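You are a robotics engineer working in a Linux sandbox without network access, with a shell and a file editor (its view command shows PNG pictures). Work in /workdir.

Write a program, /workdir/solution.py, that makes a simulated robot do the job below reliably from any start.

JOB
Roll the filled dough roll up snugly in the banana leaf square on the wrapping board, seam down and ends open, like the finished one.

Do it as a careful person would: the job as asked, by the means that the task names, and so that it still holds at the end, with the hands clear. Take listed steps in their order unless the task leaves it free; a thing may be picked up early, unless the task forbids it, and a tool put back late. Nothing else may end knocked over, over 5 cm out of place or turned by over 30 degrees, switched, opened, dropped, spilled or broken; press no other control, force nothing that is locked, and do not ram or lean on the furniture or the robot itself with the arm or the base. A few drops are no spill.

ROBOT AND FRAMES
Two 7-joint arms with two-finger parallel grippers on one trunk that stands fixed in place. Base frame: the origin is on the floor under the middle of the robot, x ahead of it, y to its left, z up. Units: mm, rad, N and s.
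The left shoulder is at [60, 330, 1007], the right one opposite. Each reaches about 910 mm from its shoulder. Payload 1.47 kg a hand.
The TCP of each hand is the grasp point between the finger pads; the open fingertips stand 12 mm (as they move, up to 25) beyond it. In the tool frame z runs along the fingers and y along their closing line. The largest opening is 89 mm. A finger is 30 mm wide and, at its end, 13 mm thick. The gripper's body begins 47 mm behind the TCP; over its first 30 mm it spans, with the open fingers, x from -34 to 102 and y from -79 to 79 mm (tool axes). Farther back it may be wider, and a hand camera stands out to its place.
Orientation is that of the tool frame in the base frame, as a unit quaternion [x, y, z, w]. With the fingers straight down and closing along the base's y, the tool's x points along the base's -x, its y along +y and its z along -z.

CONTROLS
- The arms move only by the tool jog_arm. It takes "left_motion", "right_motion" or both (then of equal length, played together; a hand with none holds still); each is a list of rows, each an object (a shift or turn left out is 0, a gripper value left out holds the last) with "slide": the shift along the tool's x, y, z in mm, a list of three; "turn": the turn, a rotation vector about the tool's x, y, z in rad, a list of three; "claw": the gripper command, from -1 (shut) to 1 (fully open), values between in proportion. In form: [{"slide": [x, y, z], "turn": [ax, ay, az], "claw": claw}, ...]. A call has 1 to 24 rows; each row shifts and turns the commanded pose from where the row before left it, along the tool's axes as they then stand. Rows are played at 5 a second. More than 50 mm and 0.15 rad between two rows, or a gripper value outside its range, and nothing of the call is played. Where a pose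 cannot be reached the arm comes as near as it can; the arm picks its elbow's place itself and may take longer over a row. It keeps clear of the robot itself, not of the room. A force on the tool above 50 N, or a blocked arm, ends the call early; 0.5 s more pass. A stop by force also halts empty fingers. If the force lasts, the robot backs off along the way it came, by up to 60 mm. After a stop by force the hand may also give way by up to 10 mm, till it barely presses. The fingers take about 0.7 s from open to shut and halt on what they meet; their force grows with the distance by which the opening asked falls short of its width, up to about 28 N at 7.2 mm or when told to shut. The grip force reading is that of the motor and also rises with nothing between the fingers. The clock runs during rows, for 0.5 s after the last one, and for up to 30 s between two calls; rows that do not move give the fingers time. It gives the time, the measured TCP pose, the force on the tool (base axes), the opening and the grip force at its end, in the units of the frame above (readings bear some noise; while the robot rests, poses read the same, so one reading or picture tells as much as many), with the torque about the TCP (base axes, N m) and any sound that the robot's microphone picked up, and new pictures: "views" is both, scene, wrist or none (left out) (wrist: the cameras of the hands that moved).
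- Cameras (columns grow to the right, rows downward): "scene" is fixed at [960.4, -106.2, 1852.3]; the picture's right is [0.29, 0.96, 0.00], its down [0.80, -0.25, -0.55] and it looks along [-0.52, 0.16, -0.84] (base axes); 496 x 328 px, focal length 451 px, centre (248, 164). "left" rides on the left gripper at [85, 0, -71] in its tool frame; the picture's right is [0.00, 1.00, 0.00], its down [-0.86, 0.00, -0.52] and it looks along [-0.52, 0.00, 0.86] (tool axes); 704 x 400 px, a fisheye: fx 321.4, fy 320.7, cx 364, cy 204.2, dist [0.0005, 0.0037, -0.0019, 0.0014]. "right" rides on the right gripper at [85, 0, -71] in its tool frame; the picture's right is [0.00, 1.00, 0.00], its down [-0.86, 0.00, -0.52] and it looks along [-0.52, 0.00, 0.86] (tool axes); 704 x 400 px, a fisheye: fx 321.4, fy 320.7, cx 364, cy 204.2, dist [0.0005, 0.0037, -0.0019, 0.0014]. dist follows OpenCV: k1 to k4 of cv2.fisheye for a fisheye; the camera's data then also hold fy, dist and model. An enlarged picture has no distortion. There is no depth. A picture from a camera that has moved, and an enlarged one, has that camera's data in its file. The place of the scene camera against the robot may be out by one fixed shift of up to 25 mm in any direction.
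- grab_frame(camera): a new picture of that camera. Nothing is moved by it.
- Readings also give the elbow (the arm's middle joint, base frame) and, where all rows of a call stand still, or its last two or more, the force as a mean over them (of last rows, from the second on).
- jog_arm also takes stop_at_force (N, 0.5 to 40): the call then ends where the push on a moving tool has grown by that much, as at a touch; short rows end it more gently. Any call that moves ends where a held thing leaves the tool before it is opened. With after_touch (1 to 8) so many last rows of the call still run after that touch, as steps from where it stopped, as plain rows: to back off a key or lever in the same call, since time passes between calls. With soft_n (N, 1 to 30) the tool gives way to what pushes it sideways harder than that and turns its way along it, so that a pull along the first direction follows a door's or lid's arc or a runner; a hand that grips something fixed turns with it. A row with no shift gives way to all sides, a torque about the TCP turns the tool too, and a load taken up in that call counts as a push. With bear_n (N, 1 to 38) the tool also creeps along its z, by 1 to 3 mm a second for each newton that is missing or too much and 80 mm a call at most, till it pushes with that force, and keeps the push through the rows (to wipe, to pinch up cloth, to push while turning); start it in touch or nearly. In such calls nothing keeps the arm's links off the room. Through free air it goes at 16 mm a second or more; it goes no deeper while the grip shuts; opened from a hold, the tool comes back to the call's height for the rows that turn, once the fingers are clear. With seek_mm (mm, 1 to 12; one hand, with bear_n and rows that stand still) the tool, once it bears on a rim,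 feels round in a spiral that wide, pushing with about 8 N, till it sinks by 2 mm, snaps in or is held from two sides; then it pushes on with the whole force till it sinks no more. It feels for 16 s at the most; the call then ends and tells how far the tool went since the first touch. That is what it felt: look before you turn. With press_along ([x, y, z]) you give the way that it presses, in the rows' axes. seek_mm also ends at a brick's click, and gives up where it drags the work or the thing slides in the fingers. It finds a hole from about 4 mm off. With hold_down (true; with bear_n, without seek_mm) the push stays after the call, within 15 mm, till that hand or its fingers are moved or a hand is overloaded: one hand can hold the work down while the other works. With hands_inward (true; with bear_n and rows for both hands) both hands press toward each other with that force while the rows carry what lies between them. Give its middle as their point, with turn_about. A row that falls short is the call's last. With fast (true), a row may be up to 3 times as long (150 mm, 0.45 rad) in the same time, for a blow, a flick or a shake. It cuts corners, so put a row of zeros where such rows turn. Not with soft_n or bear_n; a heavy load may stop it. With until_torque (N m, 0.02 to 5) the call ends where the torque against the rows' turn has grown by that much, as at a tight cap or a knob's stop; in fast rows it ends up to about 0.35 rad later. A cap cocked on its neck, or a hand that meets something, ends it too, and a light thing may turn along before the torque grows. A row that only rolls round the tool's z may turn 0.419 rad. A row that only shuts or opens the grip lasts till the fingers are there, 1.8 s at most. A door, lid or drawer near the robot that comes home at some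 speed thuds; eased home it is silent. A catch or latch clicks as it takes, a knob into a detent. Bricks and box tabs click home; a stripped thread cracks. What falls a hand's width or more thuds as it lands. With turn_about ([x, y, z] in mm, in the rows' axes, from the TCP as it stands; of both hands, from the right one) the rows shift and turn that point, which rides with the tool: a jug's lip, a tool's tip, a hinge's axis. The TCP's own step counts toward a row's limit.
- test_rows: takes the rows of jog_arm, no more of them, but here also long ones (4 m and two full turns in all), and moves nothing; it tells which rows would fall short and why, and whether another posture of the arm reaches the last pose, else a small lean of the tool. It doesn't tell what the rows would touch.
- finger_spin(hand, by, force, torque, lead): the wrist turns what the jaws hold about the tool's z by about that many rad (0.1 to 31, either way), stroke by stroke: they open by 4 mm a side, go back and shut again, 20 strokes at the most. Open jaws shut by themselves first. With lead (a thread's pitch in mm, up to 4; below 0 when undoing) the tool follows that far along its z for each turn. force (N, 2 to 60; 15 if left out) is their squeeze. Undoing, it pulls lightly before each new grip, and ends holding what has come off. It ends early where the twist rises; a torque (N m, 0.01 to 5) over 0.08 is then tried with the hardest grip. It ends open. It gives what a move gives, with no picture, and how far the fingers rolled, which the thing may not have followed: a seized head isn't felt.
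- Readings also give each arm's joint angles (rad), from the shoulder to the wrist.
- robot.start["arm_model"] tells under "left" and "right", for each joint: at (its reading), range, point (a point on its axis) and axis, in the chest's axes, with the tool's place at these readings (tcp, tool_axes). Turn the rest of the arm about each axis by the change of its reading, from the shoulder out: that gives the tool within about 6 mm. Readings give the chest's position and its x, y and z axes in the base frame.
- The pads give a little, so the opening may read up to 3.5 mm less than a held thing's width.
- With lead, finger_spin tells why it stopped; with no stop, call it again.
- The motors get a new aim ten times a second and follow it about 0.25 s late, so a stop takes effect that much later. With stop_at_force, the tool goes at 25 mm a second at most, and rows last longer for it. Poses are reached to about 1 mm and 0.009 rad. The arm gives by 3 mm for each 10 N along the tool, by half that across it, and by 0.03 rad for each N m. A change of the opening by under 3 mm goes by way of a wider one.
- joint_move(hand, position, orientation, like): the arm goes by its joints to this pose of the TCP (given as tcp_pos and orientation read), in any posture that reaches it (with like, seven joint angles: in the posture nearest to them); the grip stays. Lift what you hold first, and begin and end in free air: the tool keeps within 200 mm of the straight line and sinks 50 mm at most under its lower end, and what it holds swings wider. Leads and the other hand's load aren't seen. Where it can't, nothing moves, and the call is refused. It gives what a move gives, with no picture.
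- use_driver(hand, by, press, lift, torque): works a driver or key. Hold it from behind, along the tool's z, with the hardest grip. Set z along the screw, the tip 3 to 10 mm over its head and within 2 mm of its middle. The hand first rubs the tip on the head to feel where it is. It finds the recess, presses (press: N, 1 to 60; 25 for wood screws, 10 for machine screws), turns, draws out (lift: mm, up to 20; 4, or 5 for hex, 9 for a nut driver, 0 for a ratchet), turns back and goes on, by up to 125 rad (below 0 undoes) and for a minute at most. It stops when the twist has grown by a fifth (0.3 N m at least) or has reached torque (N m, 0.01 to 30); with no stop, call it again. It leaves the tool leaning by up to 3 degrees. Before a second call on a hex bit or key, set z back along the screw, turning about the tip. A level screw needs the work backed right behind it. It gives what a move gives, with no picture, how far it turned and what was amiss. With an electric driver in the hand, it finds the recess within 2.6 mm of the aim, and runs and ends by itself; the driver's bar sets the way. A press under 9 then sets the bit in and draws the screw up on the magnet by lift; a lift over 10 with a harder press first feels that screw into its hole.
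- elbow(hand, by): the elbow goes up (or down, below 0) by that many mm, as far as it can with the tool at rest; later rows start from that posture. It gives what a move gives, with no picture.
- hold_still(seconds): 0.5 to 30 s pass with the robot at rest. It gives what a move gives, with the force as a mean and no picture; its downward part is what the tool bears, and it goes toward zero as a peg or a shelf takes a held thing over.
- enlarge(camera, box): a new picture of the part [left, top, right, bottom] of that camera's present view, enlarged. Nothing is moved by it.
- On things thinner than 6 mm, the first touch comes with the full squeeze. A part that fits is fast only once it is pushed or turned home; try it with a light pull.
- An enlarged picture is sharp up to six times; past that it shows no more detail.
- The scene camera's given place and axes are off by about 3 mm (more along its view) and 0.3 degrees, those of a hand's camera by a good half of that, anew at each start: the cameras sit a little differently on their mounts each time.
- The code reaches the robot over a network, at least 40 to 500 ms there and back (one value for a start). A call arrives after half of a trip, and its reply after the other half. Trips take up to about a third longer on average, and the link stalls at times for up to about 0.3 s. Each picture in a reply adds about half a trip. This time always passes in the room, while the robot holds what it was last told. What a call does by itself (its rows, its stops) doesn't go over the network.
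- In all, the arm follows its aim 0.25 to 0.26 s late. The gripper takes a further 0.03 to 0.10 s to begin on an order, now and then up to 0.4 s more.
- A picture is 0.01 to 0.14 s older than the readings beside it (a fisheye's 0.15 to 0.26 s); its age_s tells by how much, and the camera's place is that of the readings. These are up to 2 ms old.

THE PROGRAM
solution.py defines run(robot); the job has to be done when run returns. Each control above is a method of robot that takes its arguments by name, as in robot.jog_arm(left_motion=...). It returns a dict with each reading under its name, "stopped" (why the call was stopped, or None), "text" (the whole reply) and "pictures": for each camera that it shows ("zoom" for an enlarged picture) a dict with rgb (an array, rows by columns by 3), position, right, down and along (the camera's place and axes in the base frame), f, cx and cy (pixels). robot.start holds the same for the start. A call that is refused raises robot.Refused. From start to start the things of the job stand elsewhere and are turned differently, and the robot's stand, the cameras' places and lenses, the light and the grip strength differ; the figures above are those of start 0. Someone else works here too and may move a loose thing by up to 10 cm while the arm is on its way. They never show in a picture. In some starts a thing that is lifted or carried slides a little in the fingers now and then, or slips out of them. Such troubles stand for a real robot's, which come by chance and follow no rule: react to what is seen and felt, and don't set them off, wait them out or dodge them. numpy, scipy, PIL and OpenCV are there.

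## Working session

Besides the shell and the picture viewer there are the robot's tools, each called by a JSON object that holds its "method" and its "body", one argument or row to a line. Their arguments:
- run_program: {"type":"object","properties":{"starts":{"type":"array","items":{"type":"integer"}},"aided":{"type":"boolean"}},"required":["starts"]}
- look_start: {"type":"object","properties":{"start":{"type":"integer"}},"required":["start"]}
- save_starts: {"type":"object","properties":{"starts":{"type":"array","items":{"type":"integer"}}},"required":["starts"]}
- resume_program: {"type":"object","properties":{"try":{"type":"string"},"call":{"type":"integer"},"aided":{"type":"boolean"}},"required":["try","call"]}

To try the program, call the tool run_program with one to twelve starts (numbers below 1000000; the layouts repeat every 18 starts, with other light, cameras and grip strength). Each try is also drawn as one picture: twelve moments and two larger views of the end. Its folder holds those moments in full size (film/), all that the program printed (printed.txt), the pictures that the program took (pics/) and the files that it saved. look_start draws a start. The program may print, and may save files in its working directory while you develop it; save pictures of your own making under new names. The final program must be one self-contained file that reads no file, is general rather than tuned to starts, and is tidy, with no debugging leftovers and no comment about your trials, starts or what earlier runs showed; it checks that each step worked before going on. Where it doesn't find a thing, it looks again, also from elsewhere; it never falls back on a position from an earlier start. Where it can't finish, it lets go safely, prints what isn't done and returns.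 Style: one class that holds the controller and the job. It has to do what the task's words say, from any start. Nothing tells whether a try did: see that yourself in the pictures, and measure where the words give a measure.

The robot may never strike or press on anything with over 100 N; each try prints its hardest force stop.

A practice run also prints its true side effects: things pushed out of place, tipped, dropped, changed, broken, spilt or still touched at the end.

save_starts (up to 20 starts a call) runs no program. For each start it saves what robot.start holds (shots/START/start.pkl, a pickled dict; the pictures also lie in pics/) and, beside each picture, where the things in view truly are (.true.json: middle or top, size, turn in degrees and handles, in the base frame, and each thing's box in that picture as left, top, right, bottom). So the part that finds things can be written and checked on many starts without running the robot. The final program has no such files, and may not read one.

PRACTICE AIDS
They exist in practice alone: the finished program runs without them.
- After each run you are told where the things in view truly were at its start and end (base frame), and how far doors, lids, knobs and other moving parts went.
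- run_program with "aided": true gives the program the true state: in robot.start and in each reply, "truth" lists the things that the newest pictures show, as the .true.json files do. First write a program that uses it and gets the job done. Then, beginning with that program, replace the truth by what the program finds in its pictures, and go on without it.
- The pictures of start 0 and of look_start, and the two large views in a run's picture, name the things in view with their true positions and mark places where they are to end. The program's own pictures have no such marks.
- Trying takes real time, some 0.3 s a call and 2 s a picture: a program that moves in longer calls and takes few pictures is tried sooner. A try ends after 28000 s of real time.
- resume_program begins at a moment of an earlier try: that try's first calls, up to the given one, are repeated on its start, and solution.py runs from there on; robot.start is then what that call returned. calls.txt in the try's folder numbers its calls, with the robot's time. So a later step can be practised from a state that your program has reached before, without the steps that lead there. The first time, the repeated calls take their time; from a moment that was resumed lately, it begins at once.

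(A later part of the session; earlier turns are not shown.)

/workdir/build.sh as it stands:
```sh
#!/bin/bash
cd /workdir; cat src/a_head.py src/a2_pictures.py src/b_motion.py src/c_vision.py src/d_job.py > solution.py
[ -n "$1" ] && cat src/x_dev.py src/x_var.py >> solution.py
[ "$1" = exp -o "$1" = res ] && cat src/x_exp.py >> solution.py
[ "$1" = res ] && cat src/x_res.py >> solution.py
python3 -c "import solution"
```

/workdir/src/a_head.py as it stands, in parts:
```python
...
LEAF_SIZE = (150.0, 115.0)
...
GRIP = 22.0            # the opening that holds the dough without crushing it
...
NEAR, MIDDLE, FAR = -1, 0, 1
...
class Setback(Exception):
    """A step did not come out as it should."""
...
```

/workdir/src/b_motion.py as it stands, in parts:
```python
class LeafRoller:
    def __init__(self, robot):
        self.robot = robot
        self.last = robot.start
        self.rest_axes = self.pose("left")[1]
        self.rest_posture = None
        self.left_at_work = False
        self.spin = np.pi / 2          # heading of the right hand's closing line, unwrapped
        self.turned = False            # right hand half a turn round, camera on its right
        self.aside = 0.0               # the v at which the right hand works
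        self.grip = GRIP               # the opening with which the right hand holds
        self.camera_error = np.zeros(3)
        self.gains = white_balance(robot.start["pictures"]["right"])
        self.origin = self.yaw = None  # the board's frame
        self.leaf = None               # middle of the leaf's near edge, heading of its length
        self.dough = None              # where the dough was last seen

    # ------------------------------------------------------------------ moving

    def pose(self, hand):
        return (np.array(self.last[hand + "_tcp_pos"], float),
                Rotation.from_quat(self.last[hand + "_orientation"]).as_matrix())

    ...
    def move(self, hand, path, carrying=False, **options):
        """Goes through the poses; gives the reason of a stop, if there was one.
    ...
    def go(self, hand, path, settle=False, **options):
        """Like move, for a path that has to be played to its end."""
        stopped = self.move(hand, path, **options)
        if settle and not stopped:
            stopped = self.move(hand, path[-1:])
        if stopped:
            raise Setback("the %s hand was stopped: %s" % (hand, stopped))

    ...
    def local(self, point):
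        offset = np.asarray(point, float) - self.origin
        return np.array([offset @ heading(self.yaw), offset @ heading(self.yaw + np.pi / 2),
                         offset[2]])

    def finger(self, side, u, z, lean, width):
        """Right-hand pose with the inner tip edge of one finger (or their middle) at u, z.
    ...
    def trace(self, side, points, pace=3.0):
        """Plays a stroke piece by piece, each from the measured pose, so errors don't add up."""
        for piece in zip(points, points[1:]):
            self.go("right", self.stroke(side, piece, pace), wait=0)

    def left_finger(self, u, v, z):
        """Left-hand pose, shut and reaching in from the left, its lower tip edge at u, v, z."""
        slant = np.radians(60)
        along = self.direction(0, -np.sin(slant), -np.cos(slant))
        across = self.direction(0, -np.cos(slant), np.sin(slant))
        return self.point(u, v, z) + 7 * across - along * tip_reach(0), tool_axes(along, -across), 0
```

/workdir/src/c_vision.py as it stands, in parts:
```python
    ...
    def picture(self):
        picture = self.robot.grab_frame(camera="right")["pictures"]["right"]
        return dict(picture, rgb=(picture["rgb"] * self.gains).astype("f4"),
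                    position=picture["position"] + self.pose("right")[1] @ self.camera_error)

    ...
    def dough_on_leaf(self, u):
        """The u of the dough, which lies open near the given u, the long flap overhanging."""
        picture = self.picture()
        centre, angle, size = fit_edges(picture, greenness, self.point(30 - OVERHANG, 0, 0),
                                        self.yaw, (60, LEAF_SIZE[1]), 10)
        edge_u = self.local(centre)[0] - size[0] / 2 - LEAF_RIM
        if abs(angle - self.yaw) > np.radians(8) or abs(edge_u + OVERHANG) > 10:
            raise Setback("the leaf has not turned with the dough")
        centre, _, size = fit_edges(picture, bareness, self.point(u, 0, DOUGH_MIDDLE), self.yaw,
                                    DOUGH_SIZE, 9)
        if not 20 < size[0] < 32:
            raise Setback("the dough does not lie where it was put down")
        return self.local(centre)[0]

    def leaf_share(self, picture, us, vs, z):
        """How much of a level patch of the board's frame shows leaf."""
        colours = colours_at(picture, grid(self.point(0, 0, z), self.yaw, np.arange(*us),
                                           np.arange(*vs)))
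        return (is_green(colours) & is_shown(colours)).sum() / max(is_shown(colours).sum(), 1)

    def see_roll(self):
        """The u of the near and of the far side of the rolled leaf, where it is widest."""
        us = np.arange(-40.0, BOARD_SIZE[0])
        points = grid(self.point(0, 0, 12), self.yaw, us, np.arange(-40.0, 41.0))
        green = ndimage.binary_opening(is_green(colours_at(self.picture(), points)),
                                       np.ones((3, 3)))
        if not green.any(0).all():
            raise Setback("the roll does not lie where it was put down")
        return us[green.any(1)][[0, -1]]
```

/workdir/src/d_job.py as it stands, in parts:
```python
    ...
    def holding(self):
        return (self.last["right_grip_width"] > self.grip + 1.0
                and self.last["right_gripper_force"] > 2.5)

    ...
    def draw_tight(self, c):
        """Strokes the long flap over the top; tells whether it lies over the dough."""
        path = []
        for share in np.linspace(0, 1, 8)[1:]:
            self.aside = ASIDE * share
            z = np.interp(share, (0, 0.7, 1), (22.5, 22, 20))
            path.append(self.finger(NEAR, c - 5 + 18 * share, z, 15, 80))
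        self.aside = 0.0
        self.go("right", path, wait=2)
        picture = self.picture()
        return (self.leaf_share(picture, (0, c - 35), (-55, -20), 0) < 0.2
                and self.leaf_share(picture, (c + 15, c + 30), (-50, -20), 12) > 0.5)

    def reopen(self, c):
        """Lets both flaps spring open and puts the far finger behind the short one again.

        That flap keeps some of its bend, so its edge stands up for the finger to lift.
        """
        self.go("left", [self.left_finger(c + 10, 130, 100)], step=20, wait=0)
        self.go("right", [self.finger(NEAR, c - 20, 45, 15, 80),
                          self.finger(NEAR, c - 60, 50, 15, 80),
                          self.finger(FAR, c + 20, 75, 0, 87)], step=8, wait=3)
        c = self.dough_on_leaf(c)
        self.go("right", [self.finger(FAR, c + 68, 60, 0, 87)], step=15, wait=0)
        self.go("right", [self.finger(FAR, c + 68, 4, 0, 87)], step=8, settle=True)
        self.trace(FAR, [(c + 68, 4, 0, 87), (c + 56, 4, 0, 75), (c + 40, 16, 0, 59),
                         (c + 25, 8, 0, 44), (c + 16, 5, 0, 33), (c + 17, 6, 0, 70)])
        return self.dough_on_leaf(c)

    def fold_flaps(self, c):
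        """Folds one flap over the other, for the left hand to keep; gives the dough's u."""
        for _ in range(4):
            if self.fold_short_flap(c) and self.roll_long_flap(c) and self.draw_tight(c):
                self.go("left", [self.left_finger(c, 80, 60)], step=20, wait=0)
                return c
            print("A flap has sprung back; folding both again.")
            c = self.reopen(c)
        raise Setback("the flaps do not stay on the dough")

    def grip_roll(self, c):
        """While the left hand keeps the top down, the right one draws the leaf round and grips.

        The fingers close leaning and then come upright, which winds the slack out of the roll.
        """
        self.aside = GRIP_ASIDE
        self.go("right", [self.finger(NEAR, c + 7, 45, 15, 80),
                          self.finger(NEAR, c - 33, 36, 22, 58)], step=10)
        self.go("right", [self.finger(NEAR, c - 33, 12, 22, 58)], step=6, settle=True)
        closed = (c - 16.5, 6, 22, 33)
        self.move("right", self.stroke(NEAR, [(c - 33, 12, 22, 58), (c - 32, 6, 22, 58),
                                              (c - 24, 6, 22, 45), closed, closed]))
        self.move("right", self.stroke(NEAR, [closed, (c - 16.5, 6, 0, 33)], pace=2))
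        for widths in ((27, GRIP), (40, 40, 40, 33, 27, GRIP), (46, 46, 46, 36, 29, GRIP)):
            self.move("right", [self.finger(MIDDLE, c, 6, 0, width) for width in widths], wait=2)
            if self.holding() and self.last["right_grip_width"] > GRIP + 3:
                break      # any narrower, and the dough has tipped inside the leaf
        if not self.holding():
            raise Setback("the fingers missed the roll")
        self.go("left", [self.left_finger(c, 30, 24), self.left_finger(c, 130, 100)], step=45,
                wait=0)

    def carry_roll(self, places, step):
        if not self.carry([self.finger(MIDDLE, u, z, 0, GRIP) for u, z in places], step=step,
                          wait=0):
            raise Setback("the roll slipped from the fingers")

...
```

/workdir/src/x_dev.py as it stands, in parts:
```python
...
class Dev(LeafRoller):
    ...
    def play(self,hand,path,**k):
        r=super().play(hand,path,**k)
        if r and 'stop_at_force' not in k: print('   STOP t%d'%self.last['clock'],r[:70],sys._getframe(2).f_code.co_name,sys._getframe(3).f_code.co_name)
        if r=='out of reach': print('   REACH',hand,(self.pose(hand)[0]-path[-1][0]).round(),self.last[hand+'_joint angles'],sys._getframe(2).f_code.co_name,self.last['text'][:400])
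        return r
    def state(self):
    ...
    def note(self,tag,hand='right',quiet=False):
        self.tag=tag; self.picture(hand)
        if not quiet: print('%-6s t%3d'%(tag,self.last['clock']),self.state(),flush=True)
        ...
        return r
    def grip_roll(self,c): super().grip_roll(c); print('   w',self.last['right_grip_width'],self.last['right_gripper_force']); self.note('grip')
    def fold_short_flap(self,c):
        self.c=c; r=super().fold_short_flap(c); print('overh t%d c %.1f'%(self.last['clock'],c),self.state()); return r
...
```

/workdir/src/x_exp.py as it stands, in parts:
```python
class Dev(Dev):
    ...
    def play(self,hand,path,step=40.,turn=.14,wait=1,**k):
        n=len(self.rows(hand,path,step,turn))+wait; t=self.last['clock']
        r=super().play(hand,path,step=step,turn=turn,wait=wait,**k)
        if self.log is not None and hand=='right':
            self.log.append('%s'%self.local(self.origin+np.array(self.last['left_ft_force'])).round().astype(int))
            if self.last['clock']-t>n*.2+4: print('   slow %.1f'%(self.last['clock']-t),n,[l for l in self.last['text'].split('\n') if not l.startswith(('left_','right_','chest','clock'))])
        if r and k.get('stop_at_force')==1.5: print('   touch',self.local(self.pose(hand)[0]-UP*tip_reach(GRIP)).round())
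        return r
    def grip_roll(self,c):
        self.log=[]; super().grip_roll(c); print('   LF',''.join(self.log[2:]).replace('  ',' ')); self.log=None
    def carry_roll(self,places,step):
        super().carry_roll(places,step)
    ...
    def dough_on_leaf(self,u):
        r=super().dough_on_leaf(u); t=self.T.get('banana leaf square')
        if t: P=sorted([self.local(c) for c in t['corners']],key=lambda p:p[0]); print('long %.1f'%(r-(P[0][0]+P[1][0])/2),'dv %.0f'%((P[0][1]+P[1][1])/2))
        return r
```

```bash
cd /workdir; grep -v REACH runs/063_start17/printed.txt | cut -c1-170 | tail -12; grep -l "roll slipped" runs/*/printed.txt; for f in $(grep -l "roll slipped" runs/*/printed.txt); do echo $f; grep -B5 "roll slipped" $f | head -7 | cut -c1-150; done; echo; grep -l "dough slipped" runs/*/printed.txt; echo; grep -l "not in the hand" runs/*/printed.txt | tr '\n' ' '
```

```text
variant {'SIDE': -8, 'YAW': 0, 'DRAG': 0, 'ABORT': 1}
cal [ 0.1  0.2 -0. ]
Beginning anew: trial.
overh t268 c 72.0 (-20 -59 3) (85 -61 6) (-16 56 15) (87 53 3) top 34 D [72.3 -1.   9. ] y1 t7
let    t294 (38 -61 16) (95 -61 9) (45 53 23) (93 50 19) top 25 D [72.3 -1.   9. ] y1 t7
   w 26.0 7.0
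grip   t342 (36 -59 2) (85 -62 12) (42 55 2) (90 53 6) top 27 D [73.8 -1.   9. ] y0 t10
   STOP t344 stopped in row 2 (right hand): the held thing left the tool; the comma carry set_on_seam
   hold? False 21.2 0.0 stopped in row 2 (right hand): the held thing left the tool; t 344.1
   hold? False 21.2 0.0 stopped in row 2 (right hand): the held thing left the tool; t 344.1
Beginning anew: the roll slipped from the fingers.
The dough is not rolled up in the leaf: the leaf is not to be seen.
runs/045_start10/printed.txt
runs/045_start17/printed.txt
runs/046_start0/printed.txt
runs/046_start17/printed.txt
runs/051_start12/printed.txt
runs/057_start0/printed.txt
runs/059_start11/printed.txt
runs/059_start14/printed.txt
runs/059_start6/printed.txt
runs/059_start7/printed.txt
runs/059_start8/printed.txt
runs/061_start10/printed.txt
runs/061_start12/printed.txt
runs/062_start6/printed.txt
runs/063_start17/printed.txt
runs/071_start48/printed.txt
runs/045_start10/printed.txt
wiped    t206 (-24 -62 -3) (125 -60 13) (-25 53 -3) (122 55 14) top 14 | D [73.   0.4  9. ] y0 t5 | tip [99.6 -1.1 15.7] w 79.9 Fz -0.2 -0.3
let      t216 (-24 -62 -3) (125 -60 13) (-25 53 -3) (122 55 14) top 14 | D [73.   0.4  9. ] y0 t5 | tip [43.  -0.6 74.8] w 60.2 Fz 0.0 0.1
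low      t223 (-24 -62 -3) (125 -60 13) (-25 53 -3) (122 55 14) top 14 | D [73.   0.4  9. ] y0 t5 | tip [34.4  0.5  9.5] w 56.8 Fz -0.9 -0.6
gripped  t227 (-25 -62 -3) (124 -60 13) (-25 53 -4) (121 55 14) top 14 | D [72.1  0.2  9. ] y0 t5 | tip [59.4  0.6  6.8] w 25.1 Fz -0.5 -0.2
   hold? False 24 27.1 0.6 stopped in row 6 (right hand): the held thing left the tool; the commanded pose is now the measured one t 233.2
SETBACK the roll slipped from the fingers
runs/045_start17/printed.txt
wiped    t169 (38 -58 14) (115 -59 27) (38 57 13) (116 56 28) top 29 | D [70.3  0.7  9. ] y2 t6 | tip [93.   0.4 16.9] w 80.2 Fz -0.1 0.1
let      t178 (-26 -57 -4) (115 -59 27) (-25 57 -3) (116 56 28) top 29 | D [70.3  0.7  9. ] y2 t6 | tip [35.5  0.1 74.8] w 59.9 Fz -0.4 0.4
low      t185 (-26 -57 -4) (120 -59 19) (-25 57 -3) (120 56 21) top 21 | D [70.3  0.7  9. ] y2 t6 | tip [33.8 -0.4  9.5] w 55.7 Fz 0.6 -0.5
gripped  t189 (-27 -57 -4) (118 -59 22) (-24 58 -3) (118 56 24) top 24 | D [70.3  0.7  9. ] y1 t6 | tip [57.6  0.8  6.6] w 25.5 Fz 0.1 -0.8
   hold? False 24 25.5 2.3 None t 195.9
SETBACK the roll slipped from the fingers
runs/046_start0/printed.txt
low      t157 (29 -59 4) (87 -62 11) (36 56 5) (96 52 4) top 37 | D [73.1  0.7  9. ] y0 t6 | tip [40.   0.1  5.3] w 46.4 Fz -0.5 1.1
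squashed t160 (35 -60 4) (93 -62 10) (38 54 3) (98 52 6) top 32 | D [77.3  0.7  9. ] y2 t6 | tip [54.2 -0.3  7.5] w 32.8 Fz -0.1 -0.3
round    t165 (31 -59 4) (97 -63 6) (38 55 6) (100 52 2) top 33 | D [75.2  0.   9. ] y-1 t0 | tip [57.7 -0.9  7.3] w 31.5 Fz -1.2 -0.1
gripped  t168 (33 -60 10) (92 -62 7) (35 54 7) (94 53 3) top 32 | D [70.3  0.7  9. ] y0 t4 | tip [57.2 -0.3  7.3] w 26.1 Fz -0.4 0.9
   hold? False 24 23.4 0.2 stopped in row 10 (right hand): the held thing left the tool; the commanded pose is now the measured one t 183.8
SETBACK the roll slipped from the fingers
runs/046_start17/printed.txt
low      t135 (58 -59 11) (119 -53 5) (50 56 11) (108 62 1) top 27 | D [73.8  0.7  9. ] y2 t7 | tip [39.4  0.2  7. ] w 46.5 Fz 0.2 0.2
squashed t139 (58 -59 11) (117 -52 3) (50 56 11) (106 62 1) top 26 | D [73.8  0.7  9. ] y2 t7 | tip [55.   0.3  6.3] w 32.9 Fz 0.0 -0.2
round    t143 (57 -57 13) (118 -54 0) (56 58 15) (113 61 0) top 24 | D [73.1  1.4  9. ] y0 t8 | tip [56.   0.1  7.8] w 32.8 Fz 0.3 -0.1
gripped  t145 (55 -57 7) (111 -54 0) (56 58 15) (108 61 0) top 26 | D [70.3  1.4  8. ] y0 t5 | tip [57.1  0.3  7.4] w 26.8 Fz 1.6 -0.3
   hold? False 24 27.7 0.1 stopped in row 5 (right hand): the held thing left the tool; the commanded pose is now the measured one t 152.5
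SETBACK the roll slipped from the fingers
runs/051_start12/printed.txt
taken    t160 (23 -60 63) (86 -61 10) (23 55 62) (87 54 10) top 63 | D [72.2  1.   9. ] y1 t3 | tip [36.2 -7.6  8. ] w 39.1 Fz -0.2 0.6
   z 16.011910318905507
let      t178 (50 -60 8) (125 -60 14) (49 54 9) (126 54 20) top 21 | D [74.4  1.6  9. ] y2 t5 | tip [67.5 -7.  16.8] w 79.6 Fz -0.5 0.1
   left z 18.1 [0.4, -0.3, 1.3]
   hold? False 22 22.3 0.1 stopped in row 3 (right hand): the held thing left the tool; the commanded pose is now the measured one t 208.6
SETBACK the roll slipped from the fingers
runs/057_start0/printed.txt
   hold? False 21.5 0.1 None t 50.7
The dough is not in the hand; looking for it again.
kept c 71.7 A 58.6 (-22 -57 -3) (87 -59 10) (-21 58 -2) (88 56 10) top 29 D [72.2 -1.5  9. ] y1 t9
let    t166 (63 -59 13) (134 -53 10) (55 56 9) (126 62 14) top 20 D [75.  -1.5  9. ] y4 t5
   hold? False 22.4 0.0 stopped in row 2 (right hand): the held thing left the tool; t 193.4
SETBACK the roll slipped from the fingers
runs/059_start11/printed.txt
kept c 76.0 A 54.7 (-21 -58 -2) (89 -59 6) (-20 57 -1) (91 56 4) top 31 D [76.1  1.1  9. ] y1 t1
let    t150 (57 -58 16) (121 -56 1) (53 57 12) (117 59 0) top 20 D [76.8  0.3  9. ] y1 t2
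  tw 25.0 2.2 [0.3, 0.1, 5.8]
grip   t172 (66 -58 19) (123 -58 0) (55 55 11) (128 56 0) top 31 D [78.9 -0.4  9. ] y-1 t20
   hold? False 25.2 0.1 stopped in row 2 (right hand): the held thing left the tool; t 174.2
SETBACK the roll slipped from the fingers
runs/059_start14/printed.txt
kept c 70.9 A 62.5 (-20 -57 -2) (84 -60 5) (-16 58 -1) (88 54 5) top 31 D [72.3 -2.3  9. ] y0 t2
let    t177 (59 -59 10) (123 -49 4) (52 56 10) (110 65 8) top 21 D [72.3 -2.3  9. ] y0 t3
  tw 26.1 2.2 [2.4, 1.0, 6.3]
grip   t208 (59 -57 19) (121 -52 0) (52 56 5) (116 63 0) top 26 D [74.5 -2.7 10. ] y-3 t22
   hold? False 21.6 0.1 stopped in row 2 (right hand): the held thing left the tool; t 210.8
SETBACK the roll slipped from the fingers
runs/059_start6/printed.txt
kept c 73.1 A 58.7 (-22 -56 -2) (87 -59 9) (-19 59 -1) (87 56 5) top 29 D [73.1  0.6  9. ] y2 t10
let    t161 (58 -58 10) (121 -51 0) (51 57 5) (111 64 4) top 20 D [73.1  0.6  9. ] y2 t9
  tw 24.7 3.1 [0.1, 0.0, 7.8]
grip   t190 (62 -58 13) (124 -56 0) (57 57 15) (124 58 0) top 27 D [76.  -0.7 10. ] y-1 t22
   hold? False 24.9 0.2 stopped in row 2 (right hand): the held thing left the tool; t 192.3
SETBACK the roll slipped from the fingers
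runs/059_start7/printed.txt
kept c 73.6 A 55.3 (-25 -59 -3) (84 -63 8) (-21 57 -2) (91 52 5) top 33 D [73.5 -3.8  9. ] y0 t1
let    t175 (57 -62 13) (125 -61 2) (57 53 8) (124 54 0) top 22 D [73.5 -3.8  9. ] y0 t1
  tw 26.6 1.6 [1.0, 1.1, 3.3]
grip   t203 (58 -61 13) (121 -65 0) (59 53 12) (130 50 0) top 26 D [75.5 -4.7 10. ] y-1 t28
   hold? False 21.7 0.0 stopped in row 2 (right hand): the held thing left the tool; t 204.4
SETBACK the roll slipped from the fingers
runs/059_start8/printed.txt
kept c 69.5 A 59.0 (-24 -56 -3) (85 -59 10) (-21 58 -2) (84 56 5) top 29 D [69.9 -2.1  9. ] y2 t9
let    t224 (52 -58 13) (114 -55 3) (48 57 7) (108 60 3) top 20 D [69.9 -2.1  9. ] y3 t9
  tw 25.4 1.4 [0.9, 0.6, 5.9]
grip   t272 (57 -58 17) (116 -59 0) (55 56 11) (122 55 0) top 24 D [71. -3. 10.] y-2 t29
   hold? False 24.6 0.1 stopped in row 2 (right hand): the held thing left the tool; t 274.1
SETBACK the roll slipped from the fingers
runs/061_start10/printed.txt
let    t222 (131 -62 47) (35 38 12) (57 72 13) (147 3 27) top 48 D [75.4  2.8  9. ] y33 t13
grip   t255 (121 -65 30) (43 43 19) (66 78 12) (152 2 7) top 31 D [79.   4.9  8. ] y26 t10
   STOP t256 stopped in row 2 (right hand): the held thing left the tool; the comma carry set_on_seam
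   hold? False 23.3 0.1 stopped in row 2 (right hand): the held thing left the tool; t 256.7
   hold? False 23.3 0.1 stopped in row 2 (right hand): the held thing left the tool; t 256.7
SETBACK the roll slipped from the fingers
runs/061_start12/printed.txt
let    t178 (70 -65 12) (138 -57 32) (59 49 7) (123 56 33) top 36 D [84.7 -3.2  9. ] y5 t3
grip   t202 (56 -66 9) (137 -59 1) (53 49 10) (125 54 19) top 20 D [77.6 -4.4  9. ] y3 t10
   STOP t204 stopped in row 2 (right hand): the held thing left the tool; the comma carry set_on_seam
   hold? False 21.2 0.2 stopped in row 2 (right hand): the held thing left the tool; t 204.4
   hold? False 21.2 0.2 stopped in row 2 (right hand): the held thing left the tool; t 204.4
SETBACK the roll slipped from the fingers
runs/062_start6/printed.txt
let    t192 (48 -64 13) (106 -64 11) (52 50 5) (107 51 9) top 21 D [73.3 -8.9  9. ] y-5 t6
grip   t215 (58 -66 13) (111 -65 0) (54 48 10) (112 50 0) top 28 D [ 72.7 -11.1  11. ] y-2 t29
   STOP t217 stopped in row 2 (right hand): the held thing left the tool; the comma carry set_on_seam
   hold? False 21.0 0.0 stopped in row 2 (right hand): the held thing left the tool; t 217.5
   hold? False 21.0 0.0 stopped in row 2 (right hand): the held thing left the tool; t 217.5
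SETBACK the roll slipped from the fingers
runs/063_start17/printed.txt
   w 26.0 7.0
grip   t342 (36 -59 2) (85 -62 12) (42 55 2) (90 53 6) top 27 D [73.8 -1.   9. ] y0 t10
   STOP t344 stopped in row 2 (right hand): the held thing left the tool; the comma carry set_on_seam
   hold? False 21.2 0.0 stopped in row 2 (right hand): the held thing left the tool; t 344.1
   hold? False 21.2 0.0 stopped in row 2 (right hand): the held thing left the tool; t 344.1
Beginning anew: the roll slipped from the fingers.
runs/071_start48/printed.txt
grip   t280 (58 -59 4) (111 -58 0) (55 55 11) (114 56 0) top 25 D [74.2 -3.9 10. ] y-2 t28
   LF [0 0 0][0 0 0][0 0 1][0 0 1]
   STOP t282 stopped in row 2 (right hand): the held thing left the tool; the comma move carry
   hold? False 21.9 0.0 stopped in row 2 (right hand): the held thing left the tool; t 282.6
   hold? False 21.9 0.0 stopped in row 2 (right hand): the held thing left the tool; t 282.6
Beginning anew: the roll slipped from the fingers.


runs/034_start0/printed.txt runs/039_start6/printed.txt runs/045_start13/printed.txt runs/045_start6/printed.txt runs/046_start1/printed.txt runs/047_start0/printed.txt runs/048_start0/printed.txt runs/048_start17/printed.txt runs/048_start6/printed.txt runs/049_start1/printed.txt runs/049_start10/printed.txt runs/049_start12/printed.txt runs/050_start7/printed.txt runs/051_start12/printed.txt runs/052_start1/printed.txt runs/052_start17/printed.txt runs/052_start7/printed.txt runs/053_start10/printed.txt runs/053_start17/printed.txt runs/053_start7/printed.txt runs/054_start14/printed.txt runs/054_start16/printed.txt runs/054_start7/printed.txt runs/057_start0/printed.txt runs/057_start2/printed.txt runs/057_start7/printed.txt runs/058_start15/printed.txt runs/059_start7/printed.txt runs/060_start23/printed.txt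 runs/060_start29/printed.txt runs/060_start30/printed.txt runs/060_start32/printed.txt runs/061_start10/printed.txt runs/061_start14/printed.txt runs/061_start15/printed.txt runs/061_start25/printed.txt runs/061_start33/printed.txt runs/061_start6/printed.txt runs/062_start0/printed.txt runs/062_start16/printed.txt runs/062_start2/printed.txt runs/062_start6/printed.txt runs/063_start12/printed.txt runs/063_start15/printed.txt runs/063_start6/printed.txt runs/065_start43/printed.txt runs/071_start38/printed.txt 
```

```bash
cd /workdir; for f in runs/06*/printed.txt runs/07*/printed.txt; do grep -H -B2 "not in the hand" $f | grep "hold?" | head -1 | cut -c1-160; done; grep -c . /dev/null; for r in 38 41 44 45 48 49 50 51 52 53; do grep -H "hold?\|STOP\|touch" runs/071_start$r/printed.txt | cut -c1-140; done
```

```text
runs/060_start23/printed.txt-   hold? False 21.4 0.0 None t 44.2
runs/060_start29/printed.txt-   hold? False 22.1 0.1 stopped in row 7 (right hand): the held thing left the tool; t 48.8
runs/060_start30/printed.txt-   hold? False 21.4 0.0 None t 45.9
runs/060_start32/printed.txt-   hold? False 21.9 0.0 None t 42.2
runs/061_start10/printed.txt-   hold? False 21.9 0.0 None t 41.5
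runs/061_start14/printed.txt-   hold? False 68.3 0.1 stopped in row 5 (right hand): the held thing left the tool; t 52.5
runs/061_start15/printed.txt-   hold? False 68.3 0.1 None t 45.7
runs/061_start25/printed.txt-   hold? False 23.2 2.4 None t 45.1
runs/061_start33/printed.txt-   hold? False 68.6 0.0 stopped in row 8 (right hand): the held thing left the tool; t 55.5
runs/061_start6/printed.txt-   hold? False 21.7 0.0 None t 55.0
runs/062_start0/printed.txt-   hold? False 21.6 0.1 stopped in row 4 (right hand): the held thing left the tool; t 136.9
runs/062_start16/printed.txt-   hold? False 22.1 0.2 None t 49.4
runs/062_start2/printed.txt-   hold? False 22.1 0.1 None t 58.6
runs/062_start6/printed.txt-   hold? False 21.5 0.0 stopped in row 9 (right hand): the held thing left the tool; t 53.2
runs/063_start12/printed.txt-   hold? False 22.1 0.0 None t 42.1
runs/063_start15/printed.txt-   hold? False 68.2 0.1 None t 43.4
runs/063_start6/printed.txt-   hold? False 21.7 0.1 None t 43.9
runs/071_start38/printed.txt-   hold? False 22.1 0.0 stopped in row 10 (right hand): the held thing left the tool t 52.8
0
runs/071_start38/printed.txt:   STOP t52 stopped in row 10 (right hand): the held thing left the tool; the comm move carry
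runs/071_start38/printed.txt:   hold? False 22.1 0.0 stopped in row 10 (right hand): the held thing left the tool t 52.8
runs/071_start38/printed.txt:   hold? False 22.1 0.0 stopped in row 10 (right hand): the held thing left the tool t 52.8
runs/071_start41/printed.txt:   touch [38. -3.  8.]
runs/071_start44/printed.txt:   touch [-1. -4. 10.]
runs/071_start44/printed.txt:   touch [ 3. -4. 12.]
runs/071_start45/printed.txt:   STOP t129 stopped in row 9 (right hand): the held thing left the tool; the comma move carry
runs/071_start48/printed.txt:   STOP t282 stopped in row 2 (right hand): the held thing left the tool; the comma move carry
runs/071_start48/printed.txt:   hold? False 21.9 0.0 stopped in row 2 (right hand): the held thing left the tool; t 282.6
runs/071_start48/printed.txt:   hold? False 21.9 0.0 stopped in row 2 (right hand): the held thing left the tool; t 282.6
runs/071_start49/printed.txt:   hold? False 20.5 24.2 None t 216.9
```

```bash
cd /workdir; cp -r src xp/src_071; python3 - <<'E'
import re
p='src/d_job.py'; s=open(p).read()
a=s.index('    def reopen(self, c):'); b=s.index('    def fold_flaps(self, c):')
s=s[:a]+'''    def lift_edge(self, c, places):
        """Leads the far finger from beyond the short flap through (u, z) places."""
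        points = [(u, z, 0, max(u - c + 19, 33)) for u, z in [(c + 68, 1.5)] + places]
        self.go("right", [self.finger(FAR, c + 68, 60, 0, 87)], step=15, wait=0)
        self.go("right", [self.finger(FAR, c + 68, 8, 0, 87)], step=8, settle=True)
        self.move("right", [self.finger(FAR, *points[0])], step=1.5, stop_at_force=2)
        self.trace(FAR, points)

    def reopen(self, c):
        """Lets both flaps spring open and puts the far finger behind the short one again.

        That flap keeps some of its bend, so its edge stands up for the finger to lift.
        """
        self.go("left", [self.left_finger(c + 10, 130, 100)], step=20, wait=0)
        away = [self.finger(NEAR, c - 60, 50, 15, 80), self.finger(FAR, c + 20, 75, 0, 87)]
        self.go("right", [self.finger(NEAR, c - 20, 45, 15, 80)] + away, step=8, wait=3)
        if not self.long_flap_open(self.picture()):       # it clings to the dough: peel it off
            self.lift_edge(c, [(c + 56, 1.5), (c + 40, 10), (c + 22, 22), (c + 5, 30),
                               (c - 30, 35)])
            self.go("right", away[1:], step=8, wait=3)
        c = self.dough_on_leaf(c)
        radius = self.short_flap - 14.5
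        self.lift_edge(c, [(c + 10 + radius * np.cos(angle), radius * np.sin(angle) - 7.5)
                           for angle in np.radians((12, 28, 44, 60))] + [(c + 20, 18), (c + 16, 5)])
        self.go("right", [self.finger(FAR, c + 17, 6, 0, 70)], wait=3)
        return self.dough_on_leaf(c)

'''+s[b:]
s=s.replace('''        return (self.leaf_share(picture, (0, c - 35), (-55, -20), 0) < 0.2
                and self.leaf_share(picture, (c + 15, c + 30), (-50, -20), 12) > 0.5)''','''        return (not self.long_flap_open(picture)
                and self.leaf_share(picture, (c + 15, c + 30), (-50, -20), 12) > 0.5)''')
a=s.index('        for widths in ((27, GRIP), (40'); b=s.index('    def carry_roll(')
s=s[:a]+'''        widths = (27, GRIP)
        for wide in (40, 43, 46, 46):
            self.move("right", [self.finger(MIDDLE, c, 6, 0, width) for width in widths], wait=2)
            if self.lift_roll(c):
                return
            print("The roll is not well in the hand; gripping it again.")
            position, axes = self.pose("right")
            self.move("right", [(position, axes, wide)], wait=2)
            self.move("right", [self.finger(MIDDLE, c, 6, 0, wide)], step=3)
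            widths = (wide - 7, 27, GRIP)
        raise Setback("the fingers do not get hold of the roll")

    def lift_roll(self, c):
        """Lifts the roll off the board; the left hand stays over it till it is seen to hang."""
        if self.last["right_grip_width"] < GRIP + 3:      # the dough has tipped inside the leaf
            return False
        self.go("left", [self.left_finger(c, 27, 34)], step=8, wait=0)
        if not self.carry([self.finger(MIDDLE, c, 16, 0, GRIP)], step=2.5, wait=2):
            self.go("left", [self.left_finger(c - 1, 27, 19.5)], step=3)
            return False
        self.go("left", [self.left_finger(c, 130, 100)], step=45, wait=0)
        return True

'''+s[b:]
open(p,'w').write(s)
p='src/c_vision.py'; s=open(p).read()
s=s.replace('''            raise Setback("the dough does not lie where it was put down")
        return self.local(centre)[0]
''','''            raise Setback("the dough does not lie where it was put down")
        self.short_flap = edge_u + LEAF_SIZE[0] - self.local(centre)[0]
        return self.local(centre)[0]
''')
s=s.replace('''    def see_roll(self):''','''    def long_flap_open(self, picture):
        return self.leaf_share(picture, (0, 35), (-55, -20), 0) > 0.2

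    def see_roll(self):''')
open(p,'w').write(s)
p='src/b_motion.py'; s=open(p).read()
s=s.replace('''        self.dough = None              # where the dough was last seen
''','''        self.dough = None              # where the dough was last seen
        self.short_flap = None         # its length as last measured
''')
open(p,'w').write(s)
p='src/x_dev.py'; s=open(p).read()
s=s.replace('''        if r=='out of reach': print('   REACH',hand,(self.pose(hand)[0]-path[-1][0]).round(),self.last[hand+'_joint angles'],sys._getframe(2).f_code.co_name,self.last['text'][:400])
''','''        if r=='out of reach': print('   REACH',hand,(self.pose(hand)[0]-path[-1][0]).round())
''')
s=s.replace('''    def grip_roll(self,c): super().grip_roll(c); print('   w',self.last['right_grip_width'],self.last['right_gripper_force']); self.note('grip')
''','''    def lift_roll(self,c):
        print('   w',self.last['right_grip_width'],self.last['right_gripper_force']); self.note('grip')
        r=super().lift_roll(c); print('   lifted',r,self.last['right_grip_width'],self.last['right_gripper_force']); return r
    def carry(self,path,**k):
        r=super().carry(path,**k)
        if sys._getframe(1).f_code.co_name=='lift_roll' and globals().get('DROP') and not getattr(self,'dr',0):
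            self.dr=1; p,R=self.pose('right'); self.move('right',[(p,R,32)],wait=3); self.move('right',[(p,R,22)],wait=3); self.note('drop'); return False
        return r
''')
open(p,'w').write(s)
p='src/x_exp.py'; s=open(p).read()
a=s.index("        if self.log is not None and hand"); b=s.index("        if r and k.get(")
s=s[:a]+s[b:]
s=s.replace('''    def grip_roll(self,c):
        self.log=[]; super().grip_roll(c); print('   LF',''.join(self.log[2:]).replace('  ',' ')); self.log=None
''','')
open(p,'w').write(s)
E
cat > src/x_var.py <<'E'
VARIANTS={1:dict(REFOLD=1),10:dict(REFOLD=1),3:dict(REFOLD=1),9:dict(REFOLD=1),13:dict(REFOLD=1),6:dict(DROP=1),7:dict(DROP=1),17:dict(DROP=1),-1:{}}
E
./build.sh exp; sed -n '/def grip_roll/,/def carry_roll/p' src/d_job.py
```

```text
    def grip_roll(self, c):
        """While the left hand keeps the top down, the right one draws the leaf round and grips.

        The fingers close leaning and then come upright, which winds the slack out of the roll.
        """
        self.aside = GRIP_ASIDE
        self.go("right", [self.finger(NEAR, c + 7, 45, 15, 80),
                          self.finger(NEAR, c - 33, 36, 22, 58)], step=10)
        self.go("right", [self.finger(NEAR, c - 33, 12, 22, 58)], step=6, settle=True)
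        closed = (c - 16.5, 6, 22, 33)
        self.move("right", self.stroke(NEAR, [(c - 33, 12, 22, 58), (c - 32, 6, 22, 58),
                                              (c - 24, 6, 22, 45), closed, closed]))
        self.move("right", self.stroke(NEAR, [closed, (c - 16.5, 6, 0, 33)], pace=2))
        widths = (27, GRIP)
        for wide in (40, 43, 46, 46):
            self.move("right", [self.finger(MIDDLE, c, 6, 0, width) for width in widths], wait=2)
            if self.lift_roll(c):
                return
            print("The roll is not well in the hand; gripping it again.")
            position, axes = self.pose("right")
            self.move("right", [(position, axes, wide)], wait=2)
            self.move("right", [self.finger(MIDDLE, c, 6, 0, wide)], step=3)
            widths = (wide - 7, 27, GRIP)
        raise Setback("the fingers do not get hold of the roll")

    def lift_roll(self, c):
        """Lifts the roll off the board; the left hand stays over it till it is seen to hang."""
        if self.last["right_grip_width"] < GRIP + 3:      # the dough has tipped inside the leaf
            return False
        self.go("left", [self.left_finger(c, 27, 34)], step=8, wait=0)
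        if not self.carry([self.finger(MIDDLE, c, 16, 0, GRIP)], step=2.5, wait=2):
            self.go("left", [self.left_finger(c - 1, 27, 19.5)], step=3)
            return False
        self.go("left", [self.left_finger(c, 130, 100)], step=45, wait=0)
        return True

    def carry_roll(self, places, step):
```

```bash
cd /workdir; python3 - <<'E'
p='src/d_job.py'; s=open(p).read()
a=s.index('    def lift_roll(self, c):'); b=s.index('    def carry_roll(')
s=s[:a]+'''    def lies_flat(self):
        """A narrow grip tells that the dough has tipped inside the leaf, and would slip out."""
        return self.holding() and self.last["right_grip_width"] > GRIP + 3

    def lift_roll(self, c):
        """Lifts the roll off the board; the left hand stays over it till it hangs well."""
        if not self.lies_flat():
            return False
        self.go("left", [self.left_finger(c, 27, 34)], step=8, wait=0)
        if self.carry([self.finger(MIDDLE, c, 16, 0, GRIP)], step=2.5, wait=2) and self.lies_flat():
            self.go("left", [self.left_finger(c, 130, 100)], step=45, wait=0)
            return True
        return False

'''+s[b:]
s=s.replace('''            self.move("right", [(position, axes, wide)], wait=2)
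            self.move("right", [self.finger(MIDDLE, c, 6, 0, wide)], step=3)
''','''            self.move("right", [(position, axes, wide)], wait=0)
            self.go("left", [self.left_finger(c - 1, 27, 19.5)], step=3)
            self.move("right", [self.finger(MIDDLE, c, 6, 0, wide)], step=3)
''')
open(p,'w').write(s)
E
./build.sh exp
```

```text
(no output)
```

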